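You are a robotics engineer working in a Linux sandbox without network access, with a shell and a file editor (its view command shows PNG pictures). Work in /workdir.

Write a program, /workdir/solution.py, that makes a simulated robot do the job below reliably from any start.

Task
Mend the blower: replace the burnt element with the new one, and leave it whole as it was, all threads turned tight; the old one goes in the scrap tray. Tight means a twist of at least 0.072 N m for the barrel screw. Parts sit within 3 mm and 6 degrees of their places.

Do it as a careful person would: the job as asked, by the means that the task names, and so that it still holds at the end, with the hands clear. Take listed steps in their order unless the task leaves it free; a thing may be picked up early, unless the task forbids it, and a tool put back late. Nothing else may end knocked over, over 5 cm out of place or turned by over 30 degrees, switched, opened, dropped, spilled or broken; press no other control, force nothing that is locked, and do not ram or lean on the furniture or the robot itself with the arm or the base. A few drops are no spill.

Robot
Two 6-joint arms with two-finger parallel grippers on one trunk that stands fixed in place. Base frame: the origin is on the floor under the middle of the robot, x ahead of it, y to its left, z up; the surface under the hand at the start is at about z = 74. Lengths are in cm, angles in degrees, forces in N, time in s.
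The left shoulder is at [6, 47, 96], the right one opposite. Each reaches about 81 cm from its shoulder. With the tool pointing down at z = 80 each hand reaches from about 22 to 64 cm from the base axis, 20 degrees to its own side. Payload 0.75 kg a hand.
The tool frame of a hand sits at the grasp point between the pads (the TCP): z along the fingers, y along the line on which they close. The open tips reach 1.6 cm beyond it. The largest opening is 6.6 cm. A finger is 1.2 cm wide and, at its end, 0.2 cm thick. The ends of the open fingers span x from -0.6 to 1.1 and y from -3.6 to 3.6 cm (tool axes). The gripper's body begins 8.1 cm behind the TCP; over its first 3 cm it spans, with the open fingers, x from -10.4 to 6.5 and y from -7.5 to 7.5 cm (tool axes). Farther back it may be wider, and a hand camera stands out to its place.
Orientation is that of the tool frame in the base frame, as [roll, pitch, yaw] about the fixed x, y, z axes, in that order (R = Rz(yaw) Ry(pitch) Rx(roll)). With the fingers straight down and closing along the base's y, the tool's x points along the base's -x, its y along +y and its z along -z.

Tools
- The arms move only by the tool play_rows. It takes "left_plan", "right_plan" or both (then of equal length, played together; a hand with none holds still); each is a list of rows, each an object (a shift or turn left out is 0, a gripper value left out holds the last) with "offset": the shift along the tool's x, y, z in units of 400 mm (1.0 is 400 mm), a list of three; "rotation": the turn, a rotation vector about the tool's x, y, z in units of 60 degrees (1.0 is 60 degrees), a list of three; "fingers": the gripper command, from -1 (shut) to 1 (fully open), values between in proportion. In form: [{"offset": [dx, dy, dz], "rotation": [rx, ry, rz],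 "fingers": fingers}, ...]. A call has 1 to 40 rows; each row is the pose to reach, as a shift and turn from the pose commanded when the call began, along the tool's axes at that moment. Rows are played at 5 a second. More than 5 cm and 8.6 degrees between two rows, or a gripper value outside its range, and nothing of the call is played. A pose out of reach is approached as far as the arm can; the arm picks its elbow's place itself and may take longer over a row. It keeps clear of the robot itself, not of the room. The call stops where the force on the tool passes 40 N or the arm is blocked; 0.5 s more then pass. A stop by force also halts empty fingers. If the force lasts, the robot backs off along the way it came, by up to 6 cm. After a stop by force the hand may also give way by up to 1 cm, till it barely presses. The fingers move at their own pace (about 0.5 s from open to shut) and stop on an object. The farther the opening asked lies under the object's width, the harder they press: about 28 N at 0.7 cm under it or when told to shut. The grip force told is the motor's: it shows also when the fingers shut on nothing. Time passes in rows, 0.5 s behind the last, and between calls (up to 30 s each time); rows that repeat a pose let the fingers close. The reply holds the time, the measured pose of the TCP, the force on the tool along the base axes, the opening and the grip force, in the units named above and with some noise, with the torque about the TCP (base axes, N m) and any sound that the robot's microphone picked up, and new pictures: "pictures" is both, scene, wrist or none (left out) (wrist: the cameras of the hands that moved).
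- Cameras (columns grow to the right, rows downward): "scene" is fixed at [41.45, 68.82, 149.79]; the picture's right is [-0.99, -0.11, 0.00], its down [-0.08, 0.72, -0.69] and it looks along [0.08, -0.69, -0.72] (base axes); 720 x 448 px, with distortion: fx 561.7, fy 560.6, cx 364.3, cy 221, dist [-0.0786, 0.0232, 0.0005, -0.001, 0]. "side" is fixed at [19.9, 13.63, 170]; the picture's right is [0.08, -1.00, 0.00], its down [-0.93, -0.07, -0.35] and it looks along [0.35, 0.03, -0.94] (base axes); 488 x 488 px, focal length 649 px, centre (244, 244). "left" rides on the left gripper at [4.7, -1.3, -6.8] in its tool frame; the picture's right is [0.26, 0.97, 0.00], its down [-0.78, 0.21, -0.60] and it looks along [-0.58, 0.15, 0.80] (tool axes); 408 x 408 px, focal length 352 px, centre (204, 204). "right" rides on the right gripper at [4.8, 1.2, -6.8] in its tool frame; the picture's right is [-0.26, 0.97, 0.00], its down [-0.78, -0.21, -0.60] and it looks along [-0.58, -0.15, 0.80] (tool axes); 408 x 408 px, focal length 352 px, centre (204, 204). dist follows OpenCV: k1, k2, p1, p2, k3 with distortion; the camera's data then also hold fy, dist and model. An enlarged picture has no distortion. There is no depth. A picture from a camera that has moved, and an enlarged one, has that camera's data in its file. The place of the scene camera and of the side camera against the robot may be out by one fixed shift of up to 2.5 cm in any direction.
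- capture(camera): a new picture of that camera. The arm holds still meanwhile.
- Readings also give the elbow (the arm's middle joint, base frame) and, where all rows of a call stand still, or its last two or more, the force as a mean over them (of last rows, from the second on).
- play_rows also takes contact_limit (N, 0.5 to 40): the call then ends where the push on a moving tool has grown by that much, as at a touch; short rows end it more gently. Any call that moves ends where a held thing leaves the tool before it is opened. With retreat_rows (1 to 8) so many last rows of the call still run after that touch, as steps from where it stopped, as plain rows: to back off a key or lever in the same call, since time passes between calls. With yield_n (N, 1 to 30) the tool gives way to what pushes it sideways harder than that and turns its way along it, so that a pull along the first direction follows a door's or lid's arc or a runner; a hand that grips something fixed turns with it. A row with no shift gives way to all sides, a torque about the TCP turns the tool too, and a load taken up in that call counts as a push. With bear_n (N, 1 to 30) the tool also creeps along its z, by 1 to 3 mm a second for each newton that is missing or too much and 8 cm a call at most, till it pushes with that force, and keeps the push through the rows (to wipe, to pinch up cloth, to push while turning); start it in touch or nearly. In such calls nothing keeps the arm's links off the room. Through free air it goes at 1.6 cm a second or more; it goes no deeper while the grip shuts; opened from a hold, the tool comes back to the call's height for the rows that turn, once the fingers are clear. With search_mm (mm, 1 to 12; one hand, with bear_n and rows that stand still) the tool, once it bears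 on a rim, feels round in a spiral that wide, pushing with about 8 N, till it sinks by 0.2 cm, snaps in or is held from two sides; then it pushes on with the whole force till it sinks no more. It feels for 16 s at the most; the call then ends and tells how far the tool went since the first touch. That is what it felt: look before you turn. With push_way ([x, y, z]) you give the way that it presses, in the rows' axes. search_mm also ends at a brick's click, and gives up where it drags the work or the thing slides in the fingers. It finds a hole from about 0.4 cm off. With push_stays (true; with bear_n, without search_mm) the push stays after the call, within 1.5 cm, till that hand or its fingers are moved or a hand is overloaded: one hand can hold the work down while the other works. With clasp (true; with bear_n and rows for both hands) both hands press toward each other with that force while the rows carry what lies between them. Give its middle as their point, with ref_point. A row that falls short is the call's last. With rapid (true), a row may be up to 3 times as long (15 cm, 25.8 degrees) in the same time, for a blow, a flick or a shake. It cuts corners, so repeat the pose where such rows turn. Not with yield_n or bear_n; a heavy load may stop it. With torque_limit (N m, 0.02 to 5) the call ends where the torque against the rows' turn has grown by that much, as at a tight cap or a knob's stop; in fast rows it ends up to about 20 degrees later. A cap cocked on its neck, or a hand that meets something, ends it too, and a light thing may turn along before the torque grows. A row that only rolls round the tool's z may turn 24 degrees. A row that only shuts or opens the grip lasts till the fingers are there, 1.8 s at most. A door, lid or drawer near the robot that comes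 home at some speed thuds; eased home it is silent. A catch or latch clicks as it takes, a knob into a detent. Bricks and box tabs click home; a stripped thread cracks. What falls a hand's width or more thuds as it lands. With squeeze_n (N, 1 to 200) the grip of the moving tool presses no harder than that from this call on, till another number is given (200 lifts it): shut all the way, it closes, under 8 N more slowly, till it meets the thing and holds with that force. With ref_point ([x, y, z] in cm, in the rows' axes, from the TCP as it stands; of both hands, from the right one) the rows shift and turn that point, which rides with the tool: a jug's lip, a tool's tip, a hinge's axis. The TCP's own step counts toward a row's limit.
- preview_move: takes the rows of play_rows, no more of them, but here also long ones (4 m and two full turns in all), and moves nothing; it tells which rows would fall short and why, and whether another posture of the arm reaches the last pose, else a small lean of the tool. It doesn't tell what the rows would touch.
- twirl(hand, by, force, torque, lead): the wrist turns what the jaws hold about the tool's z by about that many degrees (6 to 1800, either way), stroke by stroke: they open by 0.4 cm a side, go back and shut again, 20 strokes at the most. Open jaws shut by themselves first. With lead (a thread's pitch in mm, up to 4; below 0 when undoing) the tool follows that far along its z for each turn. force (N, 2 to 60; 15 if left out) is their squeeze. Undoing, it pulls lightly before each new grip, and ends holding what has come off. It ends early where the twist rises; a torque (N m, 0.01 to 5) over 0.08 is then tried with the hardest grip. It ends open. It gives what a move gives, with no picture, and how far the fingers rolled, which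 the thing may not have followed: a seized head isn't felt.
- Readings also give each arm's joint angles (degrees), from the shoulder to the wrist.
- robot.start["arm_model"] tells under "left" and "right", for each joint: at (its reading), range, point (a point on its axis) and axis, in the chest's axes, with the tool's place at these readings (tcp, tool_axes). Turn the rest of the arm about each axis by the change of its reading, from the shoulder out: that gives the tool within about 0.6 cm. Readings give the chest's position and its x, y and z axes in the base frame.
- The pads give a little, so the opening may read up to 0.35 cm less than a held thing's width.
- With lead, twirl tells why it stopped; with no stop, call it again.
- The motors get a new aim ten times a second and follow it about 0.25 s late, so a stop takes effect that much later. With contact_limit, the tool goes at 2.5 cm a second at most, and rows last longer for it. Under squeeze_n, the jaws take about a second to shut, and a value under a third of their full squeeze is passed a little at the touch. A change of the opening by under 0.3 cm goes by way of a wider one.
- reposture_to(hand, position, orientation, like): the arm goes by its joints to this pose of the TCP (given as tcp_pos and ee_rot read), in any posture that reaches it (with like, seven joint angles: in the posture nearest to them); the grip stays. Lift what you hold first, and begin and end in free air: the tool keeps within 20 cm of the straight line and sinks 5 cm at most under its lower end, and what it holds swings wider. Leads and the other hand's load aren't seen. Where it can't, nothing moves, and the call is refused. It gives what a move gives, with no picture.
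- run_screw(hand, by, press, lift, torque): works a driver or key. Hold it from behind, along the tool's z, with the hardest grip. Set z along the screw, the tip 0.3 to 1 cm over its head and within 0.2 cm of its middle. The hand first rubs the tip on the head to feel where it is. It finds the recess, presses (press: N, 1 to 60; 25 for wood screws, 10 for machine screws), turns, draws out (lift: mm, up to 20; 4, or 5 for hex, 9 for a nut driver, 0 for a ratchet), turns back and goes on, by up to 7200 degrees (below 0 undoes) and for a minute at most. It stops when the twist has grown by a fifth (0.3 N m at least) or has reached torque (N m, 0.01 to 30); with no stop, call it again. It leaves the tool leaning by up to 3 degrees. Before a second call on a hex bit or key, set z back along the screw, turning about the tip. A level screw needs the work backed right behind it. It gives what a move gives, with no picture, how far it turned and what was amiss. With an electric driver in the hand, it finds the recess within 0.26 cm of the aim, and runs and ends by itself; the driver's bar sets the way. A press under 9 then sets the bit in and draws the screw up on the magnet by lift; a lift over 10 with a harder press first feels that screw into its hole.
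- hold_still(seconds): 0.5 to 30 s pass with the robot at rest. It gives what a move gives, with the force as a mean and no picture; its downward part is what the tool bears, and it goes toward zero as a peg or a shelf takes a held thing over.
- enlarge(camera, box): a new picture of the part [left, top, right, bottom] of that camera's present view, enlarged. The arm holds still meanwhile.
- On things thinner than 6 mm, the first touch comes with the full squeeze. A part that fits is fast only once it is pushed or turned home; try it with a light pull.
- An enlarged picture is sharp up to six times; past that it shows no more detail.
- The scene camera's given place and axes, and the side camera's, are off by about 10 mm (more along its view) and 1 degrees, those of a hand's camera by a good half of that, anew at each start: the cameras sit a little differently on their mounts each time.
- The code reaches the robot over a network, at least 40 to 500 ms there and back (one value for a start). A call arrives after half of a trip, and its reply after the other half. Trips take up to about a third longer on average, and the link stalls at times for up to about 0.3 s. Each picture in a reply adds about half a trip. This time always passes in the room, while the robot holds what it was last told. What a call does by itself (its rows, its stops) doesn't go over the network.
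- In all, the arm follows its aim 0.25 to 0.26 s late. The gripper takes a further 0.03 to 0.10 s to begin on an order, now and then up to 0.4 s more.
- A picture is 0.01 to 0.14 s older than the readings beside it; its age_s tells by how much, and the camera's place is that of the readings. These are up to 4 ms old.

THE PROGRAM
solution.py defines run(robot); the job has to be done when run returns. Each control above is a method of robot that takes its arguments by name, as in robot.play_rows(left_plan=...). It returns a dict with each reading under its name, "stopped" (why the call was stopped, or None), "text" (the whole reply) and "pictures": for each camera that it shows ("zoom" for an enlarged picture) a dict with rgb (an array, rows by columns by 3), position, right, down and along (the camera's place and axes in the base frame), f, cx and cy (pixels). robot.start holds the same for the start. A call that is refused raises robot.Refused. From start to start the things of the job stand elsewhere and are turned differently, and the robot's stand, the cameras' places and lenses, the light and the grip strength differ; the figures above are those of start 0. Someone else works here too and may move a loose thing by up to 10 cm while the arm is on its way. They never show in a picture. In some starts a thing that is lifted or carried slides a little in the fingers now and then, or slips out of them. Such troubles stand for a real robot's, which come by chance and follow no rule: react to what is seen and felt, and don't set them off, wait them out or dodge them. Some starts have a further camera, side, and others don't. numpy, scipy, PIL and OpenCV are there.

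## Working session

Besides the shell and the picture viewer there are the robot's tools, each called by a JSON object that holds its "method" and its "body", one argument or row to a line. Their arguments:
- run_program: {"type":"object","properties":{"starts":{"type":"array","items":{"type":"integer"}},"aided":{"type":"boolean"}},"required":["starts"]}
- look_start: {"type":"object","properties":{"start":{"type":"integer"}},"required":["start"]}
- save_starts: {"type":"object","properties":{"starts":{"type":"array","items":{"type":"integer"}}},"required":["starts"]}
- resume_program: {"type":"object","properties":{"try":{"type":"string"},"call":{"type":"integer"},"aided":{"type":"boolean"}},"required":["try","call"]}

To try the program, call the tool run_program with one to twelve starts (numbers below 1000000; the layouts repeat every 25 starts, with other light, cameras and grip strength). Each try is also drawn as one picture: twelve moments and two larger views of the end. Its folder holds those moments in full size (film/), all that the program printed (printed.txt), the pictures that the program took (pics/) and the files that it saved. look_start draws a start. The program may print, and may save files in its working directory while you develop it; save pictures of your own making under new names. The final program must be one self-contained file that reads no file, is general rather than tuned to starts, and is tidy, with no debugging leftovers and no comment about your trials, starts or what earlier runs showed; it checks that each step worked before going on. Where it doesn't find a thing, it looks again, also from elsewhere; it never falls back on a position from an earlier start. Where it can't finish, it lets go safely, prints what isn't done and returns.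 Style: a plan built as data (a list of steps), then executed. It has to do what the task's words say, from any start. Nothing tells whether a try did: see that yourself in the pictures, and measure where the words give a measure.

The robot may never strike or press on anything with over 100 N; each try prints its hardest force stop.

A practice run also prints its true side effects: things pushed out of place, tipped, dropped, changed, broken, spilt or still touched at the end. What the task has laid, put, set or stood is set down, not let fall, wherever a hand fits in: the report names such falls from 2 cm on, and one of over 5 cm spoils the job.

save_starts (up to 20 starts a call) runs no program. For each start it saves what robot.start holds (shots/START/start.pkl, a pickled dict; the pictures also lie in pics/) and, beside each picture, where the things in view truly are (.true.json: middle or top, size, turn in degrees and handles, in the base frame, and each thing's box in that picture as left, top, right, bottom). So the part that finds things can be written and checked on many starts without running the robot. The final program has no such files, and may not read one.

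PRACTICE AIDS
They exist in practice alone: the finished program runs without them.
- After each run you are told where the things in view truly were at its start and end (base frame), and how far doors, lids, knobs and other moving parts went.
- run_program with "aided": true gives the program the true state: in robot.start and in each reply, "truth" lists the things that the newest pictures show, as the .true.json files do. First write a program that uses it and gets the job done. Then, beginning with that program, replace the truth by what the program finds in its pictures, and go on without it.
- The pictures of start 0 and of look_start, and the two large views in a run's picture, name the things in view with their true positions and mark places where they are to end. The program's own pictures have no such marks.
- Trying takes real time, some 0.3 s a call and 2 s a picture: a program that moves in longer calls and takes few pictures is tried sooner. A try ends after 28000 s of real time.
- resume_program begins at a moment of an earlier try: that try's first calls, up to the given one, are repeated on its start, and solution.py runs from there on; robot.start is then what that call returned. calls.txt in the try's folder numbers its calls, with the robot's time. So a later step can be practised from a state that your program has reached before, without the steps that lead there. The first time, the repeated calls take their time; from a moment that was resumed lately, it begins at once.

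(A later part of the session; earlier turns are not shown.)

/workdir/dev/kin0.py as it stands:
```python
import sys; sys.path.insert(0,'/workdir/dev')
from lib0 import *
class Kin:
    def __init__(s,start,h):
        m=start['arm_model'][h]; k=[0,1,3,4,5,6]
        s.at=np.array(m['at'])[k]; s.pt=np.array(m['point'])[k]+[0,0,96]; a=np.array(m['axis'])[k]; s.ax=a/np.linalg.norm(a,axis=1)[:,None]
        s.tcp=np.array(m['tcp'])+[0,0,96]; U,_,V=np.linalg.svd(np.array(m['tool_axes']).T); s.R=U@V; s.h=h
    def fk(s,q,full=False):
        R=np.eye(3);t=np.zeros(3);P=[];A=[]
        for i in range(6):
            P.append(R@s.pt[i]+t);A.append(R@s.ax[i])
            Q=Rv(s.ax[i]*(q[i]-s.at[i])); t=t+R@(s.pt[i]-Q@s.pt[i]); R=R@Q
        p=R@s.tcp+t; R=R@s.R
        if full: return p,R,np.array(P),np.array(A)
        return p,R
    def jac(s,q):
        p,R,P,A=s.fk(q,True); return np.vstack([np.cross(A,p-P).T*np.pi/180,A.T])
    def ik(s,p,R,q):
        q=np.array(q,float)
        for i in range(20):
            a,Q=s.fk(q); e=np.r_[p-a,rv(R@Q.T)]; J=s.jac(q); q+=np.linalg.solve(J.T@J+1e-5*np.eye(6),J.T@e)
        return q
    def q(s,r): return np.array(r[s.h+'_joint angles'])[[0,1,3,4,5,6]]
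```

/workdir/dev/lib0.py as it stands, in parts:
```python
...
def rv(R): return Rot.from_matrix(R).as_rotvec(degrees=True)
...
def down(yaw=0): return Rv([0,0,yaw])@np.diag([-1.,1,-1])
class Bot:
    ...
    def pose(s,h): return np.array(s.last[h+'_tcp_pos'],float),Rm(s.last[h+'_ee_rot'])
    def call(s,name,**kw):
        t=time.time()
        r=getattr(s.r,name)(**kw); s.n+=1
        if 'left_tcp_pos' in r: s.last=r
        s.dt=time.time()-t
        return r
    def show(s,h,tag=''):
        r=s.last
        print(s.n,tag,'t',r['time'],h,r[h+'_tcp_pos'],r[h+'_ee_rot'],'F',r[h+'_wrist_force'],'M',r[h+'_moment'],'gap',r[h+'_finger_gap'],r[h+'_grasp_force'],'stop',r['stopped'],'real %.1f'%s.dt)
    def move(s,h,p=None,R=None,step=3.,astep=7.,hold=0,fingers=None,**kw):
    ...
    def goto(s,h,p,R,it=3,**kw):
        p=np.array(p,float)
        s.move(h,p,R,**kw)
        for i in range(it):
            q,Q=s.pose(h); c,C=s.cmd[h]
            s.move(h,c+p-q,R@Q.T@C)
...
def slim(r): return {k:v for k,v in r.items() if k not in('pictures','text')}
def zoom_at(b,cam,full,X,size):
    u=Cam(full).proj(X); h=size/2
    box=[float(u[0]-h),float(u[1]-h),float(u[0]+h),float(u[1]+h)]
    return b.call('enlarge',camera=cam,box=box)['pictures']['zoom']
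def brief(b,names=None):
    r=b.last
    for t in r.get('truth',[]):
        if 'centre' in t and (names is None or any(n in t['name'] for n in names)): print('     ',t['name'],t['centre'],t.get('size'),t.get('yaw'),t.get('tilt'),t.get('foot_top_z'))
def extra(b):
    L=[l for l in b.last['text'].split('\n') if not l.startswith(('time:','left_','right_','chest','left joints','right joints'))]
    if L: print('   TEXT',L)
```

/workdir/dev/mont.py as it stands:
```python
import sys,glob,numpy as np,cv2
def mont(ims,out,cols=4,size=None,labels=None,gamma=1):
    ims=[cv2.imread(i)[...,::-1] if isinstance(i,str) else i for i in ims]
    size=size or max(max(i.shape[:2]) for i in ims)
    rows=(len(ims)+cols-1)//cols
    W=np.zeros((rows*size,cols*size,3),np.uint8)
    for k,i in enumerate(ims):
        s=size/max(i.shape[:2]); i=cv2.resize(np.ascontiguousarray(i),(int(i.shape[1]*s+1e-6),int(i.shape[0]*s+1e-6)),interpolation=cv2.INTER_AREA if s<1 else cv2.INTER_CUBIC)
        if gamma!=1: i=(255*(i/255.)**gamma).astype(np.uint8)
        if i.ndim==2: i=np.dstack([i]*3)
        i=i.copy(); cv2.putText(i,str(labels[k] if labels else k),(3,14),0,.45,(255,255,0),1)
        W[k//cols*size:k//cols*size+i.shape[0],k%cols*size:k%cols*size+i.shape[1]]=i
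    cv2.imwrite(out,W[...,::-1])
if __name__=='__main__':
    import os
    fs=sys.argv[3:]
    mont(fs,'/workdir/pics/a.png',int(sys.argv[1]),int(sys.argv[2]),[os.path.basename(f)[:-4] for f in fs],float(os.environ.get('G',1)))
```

{"method": "run_program", "body": {
  "starts": [0],
  "aided": true
}}

```text
start 0: the program ran to its end; ended at 18 s after 15 calls; force stops 0; side effects: bl nozzle is still touched; picture: runs/007_start0/film.png
truly, at the start (base frame, cm): steel barrel middle [45.5, 24.0, 88.1], turned -90.0 degrees; heat guard middle [45.5, 24.0, 87.3], turned -90.0 degrees; new element middle [54.9, 2.4, 76.1], turned -71.0 degrees; nozzle middle [45.5, 24.0, 93.5], turned -90.0 degrees; scrap tray top [51.0, -6.0, 75.3], turned -90.0 degrees; cross screwdriver middle [34.0, 0.0, 76.4], turned 90.0 degrees; hand blower middle [49.2, 24.0, 79.8], turned -90.0 degrees; blower kit board middle [44.0, 24.0, 74.9], turned -90.0 degrees; scrap tray middle [51.0, -6.0, 76.3], turned -90.0 degrees
truly, at the end (base frame, cm): ceramic diffuser middle [45.5, 24.0, 90.4], turned -90.0 degrees; steel barrel middle [45.5, 24.0, 88.1], turned -90.0 degrees; heat guard middle [45.5, 24.0, 87.3], turned -90.0 degrees; new element middle [54.9, 2.4, 76.1], turned -71.0 degrees; nozzle middle [45.2, 24.1, 95.1], turned -90.0 degrees; scrap tray top [51.0, -6.0, 75.3], turned -90.0 degrees; hand blower middle [49.2, 24.0, 79.8], turned -90.0 degrees; blower kit board middle [44.0, 24.0, 74.9], turned -90.0 degrees; cross screwdriver middle [34.0, 0.0, 76.4], turned 90.0 degrees; scrap tray middle [51.0, -6.0, 76.3], turned -90.0 degrees; blower leaflet middle [80.6, 15.7, 87.3], turned -108.0 degrees
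3  t 4.5 left [45.7, 24.21, 98.95] [180.0, 0.1, -179.9] F [-8.2, 4.4, -1.2] M [0.07, 0.29, 0.0] gap 6.6 0.1 stop None real 0.4
5  t 6.3 left [45.61, 24.28, 93.48] [179.9, 0.1, 180.0] F [-1.1, 1.3, 2.2] M [-0.09, -0.06, -0.02] gap 6.6 0.0 stop None real 0.6
6  t 9.1 left [45.64, 24.43, 93.36] [179.8, 0.0, -179.9] F [3.3, -0.8, 6.1] M [0.22, 0.16, 0.0] gap 3.2 17.0 stop None real 4.1
7  t 10.3 left [45.63, 24.42, 93.36] [179.8, 0.0, -179.9] F [-0.3, -0.3, -0.1] M [0.0, -0.26, -0.02] gap 3.2 17.1 stop None real 2.2
      nozzle [45.5, 24.0, 93.5] [3.3, 3.3, 4.4] -90.0 0 [91.3, 95.7]
      hand blower [49.2, 24.0, 79.8] [14.0, 20.5, 9.9] -90.0 0 [74.9, 84.8]
8  t 11.4 left [45.53, 24.42, 93.42] [179.7, -0.2, -179.9] F [-3.9, 1.8, -2.1] M [-0.09, -0.32, -0.03] gap 3.17 15.5 stop None real 2.0
   TEXT ['heard: pop']
      nozzle [45.4, 24.0, 93.5] [3.3, 3.3, 4.4] -90.0 0 [91.3, 95.7]
      hand blower [49.2, 24.0, 79.8] [14.0, 20.5, 9.9] -90.0 0 [74.9, 84.8]
9  t 12.6 left [45.54, 24.43, 93.61] [179.7, -0.3, -179.9] F [-2.2, 1.7, -4.3] M [-0.16, -0.33, -0.04] gap 3.17 15.2 stop None real 2.1
      nozzle [45.4, 24.0, 93.7] [3.3, 3.3, 4.4] -90.0 0 [91.5, 95.9]
      hand blower [49.2, 24.0, 79.8] [14.0, 20.5, 9.9] -90.0 0 [74.9, 84.8]
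10  t 13.8 left [45.55, 24.42, 93.8] [179.6, -0.5, -179.9] F [-0.8, 0.9, -5.9] M [-0.16, -0.35, -0.02] gap 3.17 15.9 stop None real 2.4
      nozzle [45.4, 24.0, 93.9] [3.3, 3.3, 4.4] -90.0 0 [91.7, 96.1]
      hand blower [49.2, 24.0, 79.8] [14.0, 20.5, 9.9] -90.0 0 [74.9, 84.8]
11  t 15.0 left [45.47, 24.46, 93.97] [179.4, -0.8, -179.9] F [1.4, -0.8, -5.4] M [-0.15, -0.29, 0.01] gap 3.17 15.7 stop None real 1.7
      nozzle [45.3, 24.1, 94.1] [3.3, 3.3, 4.4] -90.0 1 [91.8, 96.3]
      hand blower [49.2, 24.0, 79.8] [14.0, 20.5, 9.9] -90.0 0 [74.9, 84.8]
12  t 16.1 left [45.34, 24.52, 94.18] [179.2, -1.2, -179.9] F [-1.3, 1.4, -5.5] M [-0.12, -0.27, -0.03] gap 3.17 15.9 stop None real 1.1
      nozzle [45.2, 24.1, 94.3] [3.3, 3.3, 4.4] -90.0 1 [92.0, 96.5]
      hand blower [49.2, 24.0, 79.8] [14.0, 20.5, 9.9] -90.0 0 [74.9, 84.8]
13  t 17.3 left [45.3, 24.56, 94.97] [179.0, -1.5, -179.9] F [0.9, -0.7, -5.9] M [-0.13, -0.25, -0.01] gap 3.17 15.7 stop None real 1.5
      nozzle [45.2, 24.2, 95.0] [3.3, 3.3, 4.4] -90.0 1 [92.8, 97.3]
      hand blower [49.2, 24.0, 79.8] [14.0, 20.5, 9.9] -90.0 0 [74.9, 84.8]
```

```bash
cd /workdir; R=$(ls -d runs/* | tail -1); python3 dev/mont.py 4 450 $(ls $R/pics/*{left,zoom}.png | grep -v /000_)
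```

```text
(no output)
```

View /workdir/pics/a.png

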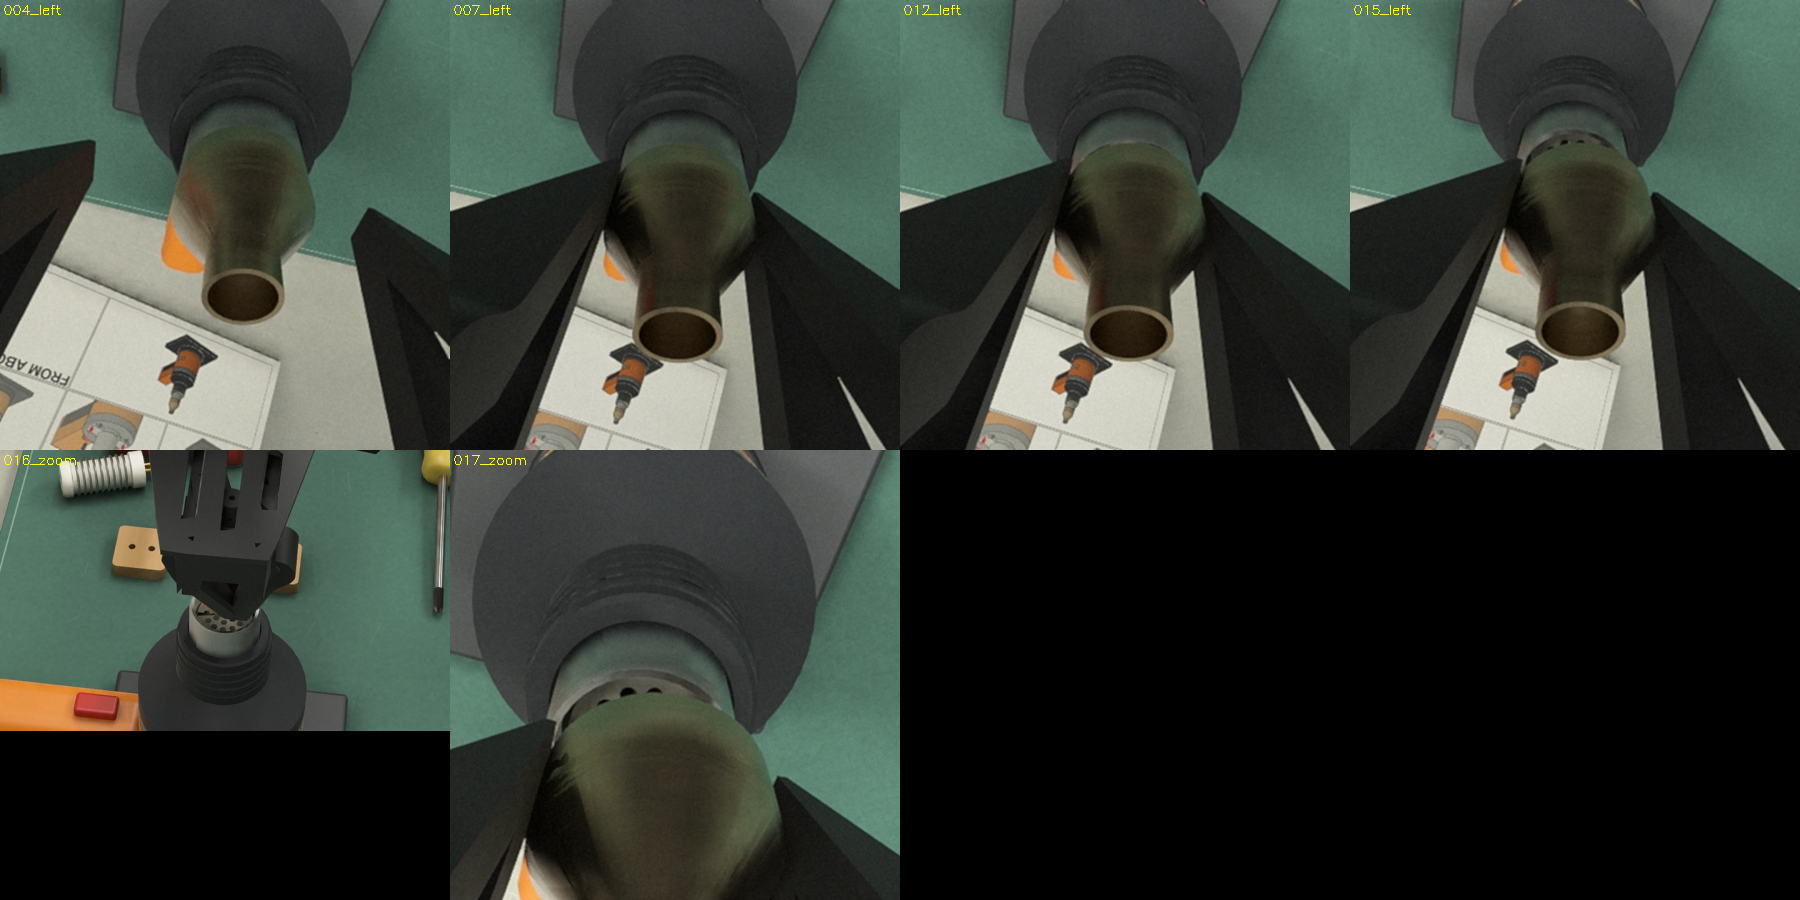

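```bash
cd /workdir; cat > solution.py <<'E'
import sys,os; sys.path.insert(0,'/workdir/dev')
from lib0 import *
def run(robot):
    b=Bot(robot); h='left'
    b.move(h,[45.5,24.3,101],down(0)); 
    b.move(h,[52,46,101]); b.move(h,[52,46,79]); b.show(h); brief(b,['nozzle'])
    b.move(h,[52,46,76.3],step=.3,contact_limit=8,pictures='both'); b.show(h); extra(b); brief(b,['nozzle'])
    b.cmd[h]=b.pose(h)
    b.move(h,fingers=1,hold=2,pictures='wrist');b.show(h); brief(b,['nozzle'])
    b.move(h,[52,46,84],down(0),pictures='wrist'); b.move(h,[50,40,100]); 
    b.goto(h,[45.6,24.3,97],down(0),it=1); b.call('capture',camera=h)
    b.goto(h,[45.6,24.3,89.6],down(0),it=1); b.show(h)
    b.move(h,fingers=-1,hold=5,squeeze_n=20,pictures='wrist'); b.show(h); extra(b)
    p=b.cmd[h][0]
    for dz in (.6,1.2,2,4,8,11):
        b.move(h,p+[0,0,dz],step=.5,pictures='both' if dz in(1.2,8) else 'none'); b.show(h); extra(b); brief(b,['guard','screw'])
    b.move(h,[44,56,101]); b.move(h,[44,56,83]); b.show(h)
    b.move(h,[44,56,79.5],step=.3,contact_limit=8,pictures='both'); b.show(h); extra(b); brief(b,['guard'])
    b.cmd[h]=b.pose(h)
    b.move(h,fingers=1,hold=2,pictures='wrist');b.show(h); brief(b,['guard'])
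    b.move(h,[44,56,101],down(0),pictures='wrist')
    b.move(h,[44,24,98],down(0),pictures='both'); brief(b)
    zoom_at(b,'scene',robot.start['pictures']['scene'],[45.5,24,87],100)
    b.move(h,[32,30,108],down(0),pictures='both')
    zoom_at(b,'scene',robot.start['pictures']['scene'],[45.5,24,87],100)
    zoom_at(b,'side',Cam and b.call('capture',camera='side')['pictures']['side'],[45.5,24,87],90)
E
```

```text
(no output)
```

{"method": "resume_program", "body": {
  "try": "runs/007_start0",
  "call": 15,
  "aided": true
}}

```text
start 0: the program crashed; ended at 61 s after 25 calls; force stops 0; side effects: none; picture: runs/008_start0/film.png
truly, at the start (base frame, cm): steel barrel middle [45.5, 24.0, 88.1], turned -90.0 degrees; heat guard middle [45.5, 24.0, 87.3], turned -90.0 degrees; new element middle [54.9, 2.4, 76.1], turned -71.0 degrees; nozzle middle [45.5, 24.0, 93.5], turned -90.0 degrees; scrap tray top [51.0, -6.0, 75.3], turned -90.0 degrees; cross screwdriver middle [34.0, 0.0, 76.4], turned 90.0 degrees; hand blower middle [49.2, 24.0, 79.8], turned -90.0 degrees; blower kit board middle [44.0, 24.0, 74.9], turned -90.0 degrees; scrap tray middle [51.0, -6.0, 76.3], turned -90.0 degrees
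truly, at the end (base frame, cm): ceramic diffuser middle [45.5, 24.0, 90.4], turned -90.0 degrees; steel barrel middle [45.5, 24.0, 88.1], turned -90.0 degrees; heat guard middle [44.3, 56.2, 77.8], turned -91.0 degrees; new element middle [54.9, 2.4, 76.1], turned -71.0 degrees; barrel screw middle [45.5, 27.1, 84.4], turned -90.0 degrees; barrel screw middle [45.5, 20.9, 84.4], turned -90.0 degrees; nozzle middle [52.9, 45.4, 77.1], turned -90.0 degrees; scrap tray top [51.0, -6.0, 75.3], turned -90.0 degrees; hand blower middle [49.2, 24.0, 79.8], turned -90.0 degrees; blower kit board middle [44.0, 24.0, 74.9], turned -90.0 degrees; cross screwdriver middle [34.0, 0.0, 76.4], turned 90.0 degrees; scrap tray middle [51.0, -6.0, 76.3], turned -90.0 degrees; blower leaflet middle [80.6, 15.7, 87.3], turned -108.0 degrees
 stop None real 3.1
      heat guard [45.4, 24.1, 93.9] [8.2, 8.2, 5.8] -90.0 2 [90.9, 97.0]
      barrel screw [45.5, 27.1, 84.4] [0.9, 0.9, 1.6] -90.0 0 [83.6, 85.2]
      cross screwdriver [34.0, 0.0, 76.4] [20.4, 3.4, 3.1] 90.0 0 [74.9, 78.0]
19  t 45.8 left [45.58, 24.36, 98.85] [178.7, -1.8, -179.9] F [0.8, -1.3, -6.4] M [-0.12, -0.28, 0.02] gap 4.37 16.6 stop None real 1.3
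      heat guard [45.5, 24.0, 96.9] [8.2, 8.2, 5.8] -90.0 2 [93.8, 99.9]
      barrel screw [45.5, 27.1, 84.4] [0.9, 0.9, 1.6] -90.0 0 [83.6, 85.2]
      cross screwdriver [34.0, 0.0, 76.4] [20.4, 3.4, 3.1] 90.0 0 [74.9, 78.0]
21  t 50.3 left [44.1, 55.95, 83.16] [-179.8, 0.1, 179.9] F [1.6, 0.1, 2.8] M [-0.03, 0.21, -0.03] gap 4.37 16.4 stop None real 1.2
22  t 53.3 left [44.13, 56.0, 79.79] [-179.8, 0.4, 179.9] F [0.9, 0.0, 8.5] M [-0.15, 0.34, -0.04] gap 4.37 16.2 stop None real 3.2
      heat guard [44.3, 56.2, 77.8] [8.2, 8.2, 5.8] -91.0 0 [74.9, 80.7]
23  t 55.6 left [44.13, 55.99, 79.78] [-179.8, 0.4, 180.0] F [0.4, 0.0, -1.3] M [0.06, 0.04, -0.04] gap 6.55 0.0 stop None real 2.3
      heat guard [44.3, 56.2, 77.8] [8.2, 8.2, 5.8] -91.0 0 [74.9, 80.7]
      ceramic diffuser [45.5, 24.0, 90.4] [2.8, 2.8, 1.5] -90.0 0 [89.7, 91.2]
      steel barrel [45.5, 24.0, 88.1] [7.3, 3.3, 7.5] -90.0 0 [84.4, 91.9]
      heat guard [44.3, 56.2, 77.8] [8.2, 8.2, 5.8] -91.0 0 [74.9, 80.7]
      new element [54.9, 2.4, 76.1] [2.3, 2.3, 6.1] -71.0 90 [74.5, 77.6]
      barrel screw [45.5, 27.1, 84.4] [0.9, 0.9, 1.6] -90.0 0 [83.6, 85.2]
      barrel screw [45.5, 20.9, 84.4] [0.9, 0.9, 1.6] -90.0 0 [83.6, 85.2]
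      nozzle [52.9, 45.4, 77.1] [3.3, 3.3, 4.4] -90.0 0 [74.9, 79.3]
      hand blower [49.2, 24.0, 79.8] [14.0, 20.5, 9.9] -90.0 0 [74.9, 84.8]
      blower kit board [44.0, 24.0, 74.9] [84.0, 34.0, 1.9] -90.0 0 [74.0, 75.9]
      cross screwdriver [34.0, 0.0, 76.4] [20.4, 3.4, 3.1] 90.0 0 [74.9, 78.0]
      scrap tray [51.0, -6.0, 76.3] [12.0, 9.0, 2.8] -90.0 0 [74.9, 77.7]
      blower leaflet [80.6, 15.7, 87.3] [42.0, 19.3, 26.5] -108.0 0 [74.0, 100.5]
Traceback (most recent call last):
  File "solution.py", line 23, in run
    zoom_at(b,'scene',robot.start['pictures']['scene'],[45.5,24,87],100)
                      ~~~~~~~~~~~~~~~~~~~~~~~^^^^^^^^^
KeyError: 'scene'
```

```bash
cd /workdir; R=$(ls -d runs/* | tail -1); head -30 $R/printed.txt; cat $R/calls.txt | tail -30; python3 dev/mont.py 5 390 $(ls $R/pics/*{left,zoom}.png | grep -v /000_ | tail -10)
```

```text
3  t 23.1 left [52.82, 45.4, 80.41] [-178.7, 1.4, -180.0] F [2.0, 0.9, 2.9] M [0.07, 0.25, -0.05] gap 3.17 15.8 stop None real 1.5
      nozzle [52.8, 45.4, 80.5] [3.3, 3.3, 4.4] -90.0 3 [78.2, 82.8]
4  t 25.6 left [52.8, 45.41, 77.57] [-178.7, 1.4, -180.0] F [0.4, 0.2, 3.4] M [0.06, 0.28, -0.06] gap 3.17 15.7 stop None real 2.7
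      nozzle [52.8, 45.4, 77.7] [3.3, 3.3, 4.4] -90.0 3 [75.3, 80.0]
5  t 27.5 left [52.81, 45.34, 77.56] [-178.5, 1.4, 179.9] F [-2.1, -0.3, -0.3] M [0.06, -0.26, -0.02] gap 6.58 0.1 stop None real 1.3
      nozzle [52.9, 45.4, 77.1] [3.3, 3.3, 4.4] -90.0 0 [74.9, 79.3]
12  t 35.0 left [45.44, 24.24, 89.41] [179.7, -0.1, -180.0] F [-2.5, 1.9, 2.5] M [0.13, 0.23, 0.0] gap 6.58 0.0 stop None real 0.4
13  t 37.4 left [45.51, 24.38, 89.34] [179.6, -0.2, -179.9] F [-4.3, 1.6, 2.0] M [0.04, -0.21, 0.01] gap 4.37 16.6 stop None real 3.0
14  t 38.4 left [45.41, 24.46, 89.41] [179.4, -0.6, -179.9] F [-4.8, 3.6, -3.4] M [-0.16, -0.28, 0.02] gap 4.37 16.6 stop None real 1.6
      heat guard [45.4, 24.0, 87.4] [8.2, 8.2, 5.8] -90.0 0 [84.5, 90.3]
      cross screwdriver [34.0, 0.0, 76.4] [20.4, 3.4, 3.1] 90.0 0 [74.9, 78.0]
15  t 39.4 left [45.42, 24.43, 89.8] [179.2, -1.0, -179.9] F [-4.3, 2.2, -3.8] M [-0.13, -0.32, 0.0] gap 4.37 16.7 stop None real 2.1
      heat guard [45.4, 24.0, 87.8] [8.2, 8.2, 5.8] -90.0 1 [84.8, 90.8]
      cross screwdriver [34.0, 0.0, 76.4] [20.4, 3.4, 3.1] 90.0 0 [74.9, 78.0]
16  t 40.4 left [45.44, 24.44, 90.14] [179.0, -1.3, -179.9] F [1.2, -1.1, -6.4] M [-0.14, -0.35, -0.01] gap 4.37 16.9 stop None real 1.4
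      heat guard [45.4, 24.0, 88.1] [8.2, 8.2, 5.8] -90.0 1 [85.1, 91.1]
      cross screwdriver [34.0, 0.0, 76.4] [20.4, 3.4, 3.1] 90.0 0 [74.9, 78.0]
17  t 41.8 left [45.41, 24.44, 91.83] [178.9, -1.5, -179.9] F [4.2, -2.4, -7.4] M [-0.1, -0.32, -0.02] gap 4.37 16.4 stop None real 1.8
      heat guard [45.4, 24.0, 89.8] [8.2, 8.2, 5.8] -90.0 1 [86.8, 92.8]
      cross screwdriver [34.0, 0.0, 76.4] [20.4, 3.4, 3.1] 90.0 0 [74.9, 78.0]
18  t 44.0 left [45.45, 24.44, 95.95] [178.7, -1.8, -179.9] F [1.8, -0.6, -6.3] M [-0.11, -0.26, 0.0] gap 4.37 16.8 stop None real 3.1
      heat guard [45.4, 24.1, 93.9] [8.2, 8.2, 5.8] -90.0 2 [90.9, 97.0]
      barrel screw [45.5, 27.1, 84.4] [0.9, 0.9, 1.6] -90.0 0 [83.6, 85.2]
      cross screwdriver [34.0, 0.0, 76.4] [20.4, 3.4, 3.1] 90.0 0 [74.9, 78.0]
19  t 45.8 left [45.58, 24.36, 98.85] [178.7, -1.8, -179.9] F [0.8, -1.3, -6.4] M [-0.12, -0.28, 0.02] gap 4.37 16.6 stop None real 1.3
      heat guard [45.5, 24.0, 96.9] [8.2, 8.2, 5.8] -90.0 2 [93.8, 99.9]
      barrel screw [45.5, 27.1, 84.4] [0.9, 0.9, 1.6] -90.0 0 [83.6, 85.2]
      cross screwdriver [34.0, 0.0, 76.4] [20.4, 3.4, 3.1] 90.0 0 [74.9, 78.0]
21  t 50.3 left [44.1, 55.95, 83.16] [-179.8, 0.1, 179.9] F [1.6, 0.1, 2.8] M [-0.03, 0.21, -0.03] gap 4.37 16.4 stop None real 1.2
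22  t 53.3 left [44.13, 56.0, 79.79] [-179.8, 0.4, 179.9] F [0.9, 0.0, 8.5] M [-0.15, 0.34, -0.04] gap 4.37 16.2 stop None real 3.2
11 15.0 s play_rows
12 16.1 s play_rows
13 17.3 s play_rows
14 17.4 s enlarge
15 17.5 s enlarge
16 18.8 s play_rows
17 20.9 s play_rows
18 23.1 s play_rows
19 25.6 s play_rows
20 27.5 s play_rows
21 28.7 s play_rows
22 30.5 s play_rows
23 32.2 s play_rows
24 33.0 s play_rows
25 33.1 s capture
26 34.3 s play_rows
27 35.0 s play_rows
28 37.4 s play_rows
29 38.4 s play_rows
30 39.4 s play_rows
31 40.4 s play_rows
32 41.8 s play_rows
33 44.0 s play_rows
34 45.8 s play_rows
35 48.6 s play_rows
36 50.3 s play_rows
37 53.3 s play_rows
38 55.6 s play_rows
39 57.8 s play_rows
40 60.6 s play_rows
```

View /workdir/pics/a.png

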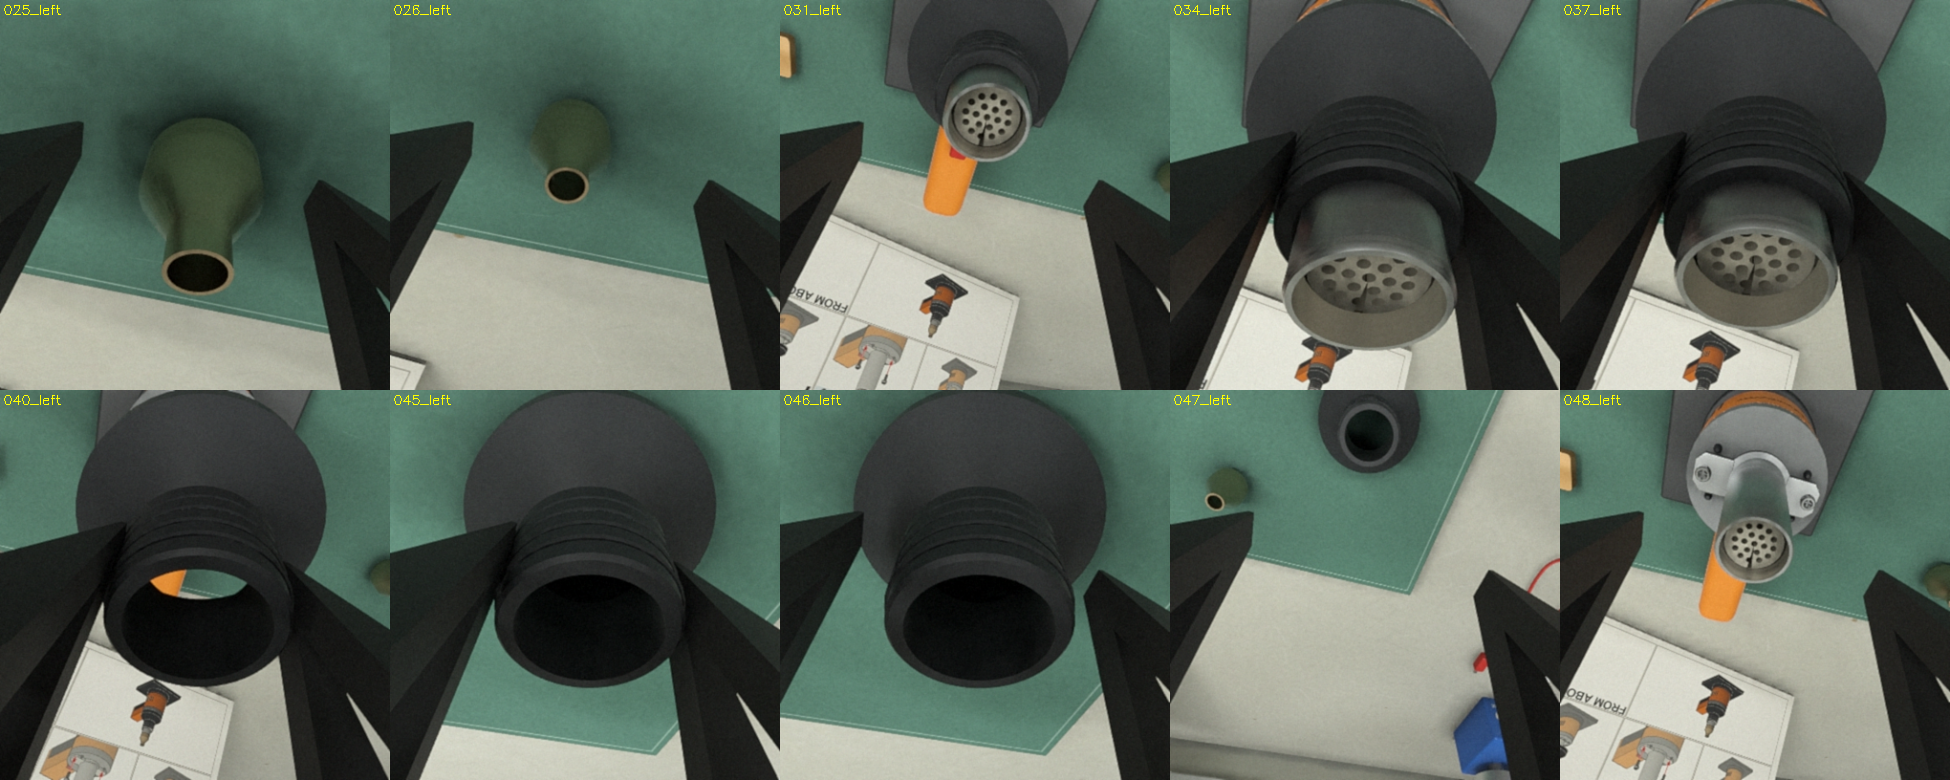

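```bash
cd /workdir; cat > solution.py <<'E'
import sys,os; sys.path.insert(0,'/workdir/dev')
from kin0 import *
def run(robot):
    b=Bot(robot); K={h:Kin(robot.start,h) for h in b.cmd}; L=[]
    rng=np.random.default_rng(1)
    def qmove(qs,hold=0):
        plans={}
        for h,q in qs.items():
            p0,R0=b.cmd[h]; p,R=K[h].fk(q); d=R0.T@(p-p0); w=rv(R0.T@R); n=3
            plans[h+'_plan']=[dict(offset=list(d*min(1,i/n)/40),rotation=list(w*min(1,i/n)/60)) for i in range(1,n+1+hold)]
            b.cmd[h]=(p,R)
        r=b.call('play_rows',**plans); L.append((qs,slim(r)))
    L.append((None,slim(robot.start)))
    for pl,pr in (([42,24,103],[32,-15,95]),([48,10,103],[48,-5,90]),([42,46,84],[30,-25,84])):
        b.move('left',[pl[0],pl[1],104],down(0)); b.move('left',pl,down(0)); b.move('right',pr,down(0))
        q0={h:K[h].ik(*b.cmd[h],K[h].q(b.last)) for h in K}
        s=rng.choice([-1,1],6)
        for a in (1.5,2,1.8,1.6,1.4,1.2,1.0,.8,.6,.4,0,-1.5,-1.4,-1.1,-.8,-.5,-.4,-.3,-.2,-.2,-.2):
            qmove({h:q0[h]+a*s for h in K})
        for i in range(6):
            s=rng.uniform(-1.5,1.5,6); qmove({h:q0[h]+s for h in K})
    pickle.dump(L,open('fric.pkl','wb'))
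E
```

```text
(no output)
```

{"method": "run_program", "body": {
  "starts": [0,1,2,3],
  "aided": true
}}

```text
start 0: the program ran to its end; ended at 112 s after 90 calls; force stops 0; side effects: none; picture: runs/009_start0/film.png
truly, at the start (base frame, cm): steel barrel middle [45.5, 24.0, 88.1], turned -90.0 degrees; heat guard middle [45.5, 24.0, 87.3], turned -90.0 degrees; new element middle [54.9, 2.4, 76.1], turned -71.0 degrees; nozzle middle [45.5, 24.0, 93.5], turned -90.0 degrees; scrap tray top [51.0, -6.0, 75.3], turned -90.0 degrees; cross screwdriver middle [34.0, 0.0, 76.4], turned 90.0 degrees; hand blower middle [49.2, 24.0, 79.8], turned -90.0 degrees; blower kit board middle [44.0, 24.0, 74.9], turned -90.0 degrees; scrap tray middle [51.0, -6.0, 76.3], turned -90.0 degrees
truly, at the end (base frame, cm): steel barrel middle [45.5, 24.0, 88.1], turned -90.0 degrees; heat guard middle [45.5, 24.0, 87.3], turned -90.0 degrees; new element middle [54.9, 2.4, 76.1], turned -71.0 degrees; nozzle middle [45.5, 24.0, 93.5], turned -90.0 degrees; scrap tray top [51.0, -6.0, 75.3], turned -90.0 degrees; hand blower middle [49.2, 24.0, 79.8], turned -90.0 degrees; cross screwdriver middle [34.0, 0.0, 76.4], turned 90.0 degrees; blower kit board middle [44.0, 24.0, 74.9], turned -90.0 degrees; scrap tray middle [51.0, -6.0, 76.3], turned -90.0 degrees

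start 1: the program ran to its end; ended at 112 s after 90 calls; force stops 0; side effects: none; picture: runs/009_start1/film.png
truly, at the start (base frame, cm): ceramic diffuser middle [50.5, 19.0, 90.4], turned -90.0 degrees; steel barrel middle [50.5, 19.0, 88.1], turned -90.0 degrees; heat guard middle [50.5, 19.0, 87.3], turned -90.0 degrees; new element middle [45.4, 9.4, 76.0], turned 97.0 degrees; nozzle middle [50.5, 19.0, 93.5], turned -90.0 degrees; scrap tray top [56.0, -11.0, 75.3], turned -90.0 degrees; cross screwdriver middle [39.0, -5.0, 76.4], turned 90.0 degrees; hand blower middle [54.3, 19.0, 79.8], turned -90.0 degrees; blower kit board middle [49.0, 19.0, 74.9], turned -90.0 degrees; scrap tray middle [56.0, -11.0, 76.3], turned -90.0 degrees
truly, at the end (base frame, cm): ceramic diffuser middle [50.5, 19.0, 90.4], turned -90.0 degrees; steel barrel middle [50.5, 19.0, 88.1], turned -90.0 degrees; heat guard middle [50.5, 19.0, 87.3], turned -90.0 degrees; new element middle [45.4, 9.4, 76.0], turned 97.0 degrees; nozzle middle [50.5, 19.0, 93.5], turned -90.0 degrees; scrap tray top [56.0, -11.0, 75.3], turned -90.0 degrees; cross screwdriver middle [39.0, -5.0, 76.4], turned 90.0 degrees; scrap tray middle [56.0, -11.0, 76.3], turned -90.0 degrees; hand blower middle [54.3, 19.0, 79.8], turned -90.0 degrees; blower kit board middle [49.0, 19.0, 74.9], turned -90.0 degrees; red heater lead middle [64.0, 77.0, 74.3]; red heater plug middle [74.4, 74.6, 74.7], turned -90.0 degrees

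start 2: the program ran to its end; ended at 135 s after 90 calls; force stops 0; side effects: none; picture: runs/009_start2/film.png
truly, at the start (base frame, cm): ceramic diffuser middle [50.5, 19.0, 90.4], turned -90.0 degrees; steel barrel middle [50.5, 19.0, 88.1], turned -90.0 degrees; heat guard middle [50.5, 19.0, 87.3], turned -90.0 degrees; new element middle [58.3, 8.6, 76.0], turned -179.0 degrees; nozzle middle [50.5, 19.0, 93.5], turned -90.0 degrees; scrap tray top [58.4, -4.3, 75.3], turned 7.0 degrees; cross screwdriver middle [39.0, -5.0, 76.4], turned 90.0 degrees; hand blower middle [54.3, 19.0, 79.8], turned -90.0 degrees; blower kit board middle [49.0, 19.0, 74.9], turned -90.0 degrees; scrap tray middle [58.4, -4.3, 76.3], turned 7.0 degrees
truly, at the end (base frame, cm): ceramic diffuser middle [50.5, 19.0, 90.4], turned -90.0 degrees; steel barrel middle [50.5, 19.0, 88.1], turned -90.0 degrees; heat guard middle [50.5, 19.0, 87.3], turned -90.0 degrees; new element middle [58.3, 8.6, 76.0], turned -179.0 degrees; nozzle middle [50.5, 19.0, 93.5], turned -90.0 degrees; scrap tray top [58.4, -4.3, 75.3], turned 7.0 degrees; cross screwdriver middle [39.0, -5.0, 76.4], turned 90.0 degrees; hand blower middle [54.3, 19.0, 79.8], turned -90.0 degrees; blower kit board middle [49.0, 19.0, 74.9], turned -90.0 degrees; scrap tray middle [58.4, -4.3, 76.3], turned 7.0 degrees; red heater lead middle [64.0, 77.0, 74.3]; red heater plug middle [74.4, 74.6, 74.7], turned -90.0 degrees

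start 3: the program ran to its end; ended at 133 s after 90 calls; force stops 0; side effects: none; picture: runs/009_start3/film.png
truly, at the start (base frame, cm): steel barrel middle [45.5, 19.0, 88.1], turned -90.0 degrees; heat guard middle [45.5, 19.0, 87.3], turned -90.0 degrees; new element middle [44.6, 29.0, 76.0], turned 48.0 degrees; nozzle middle [45.5, 19.0, 93.5], turned -90.0 degrees; scrap tray top [51.5, -6.7, 75.3], turned 111.0 degrees; cross screwdriver middle [34.0, -5.0, 76.4], turned 90.0 degrees; scrap tray middle [51.5, -6.7, 76.3], turned 111.0 degrees; hand blower middle [49.2, 19.0, 79.8], turned -90.0 degrees; blower kit board middle [44.0, 19.0, 74.9], turned -90.0 degrees
truly, at the end (base frame, cm): steel barrel middle [45.5, 19.0, 88.1], turned -90.0 degrees; heat guard middle [45.5, 19.0, 87.3], turned -90.0 degrees; new element middle [44.6, 29.0, 76.0], turned 48.0 degrees; nozzle middle [45.5, 19.0, 93.5], turned -90.0 degrees; scrap tray top [51.5, -6.7, 75.3], turned 111.0 degrees; cross screwdriver middle [34.0, -5.0, 76.4], turned 90.0 degrees; scrap tray middle [51.5, -6.7, 76.3], turned 111.0 degrees; hand blower middle [49.2, 19.0, 79.8], turned -90.0 degrees; blower kit board middle [44.0, 19.0, 74.9], turned -90.0 degrees; red heater lead middle [59.0, 77.0, 74.3]
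```

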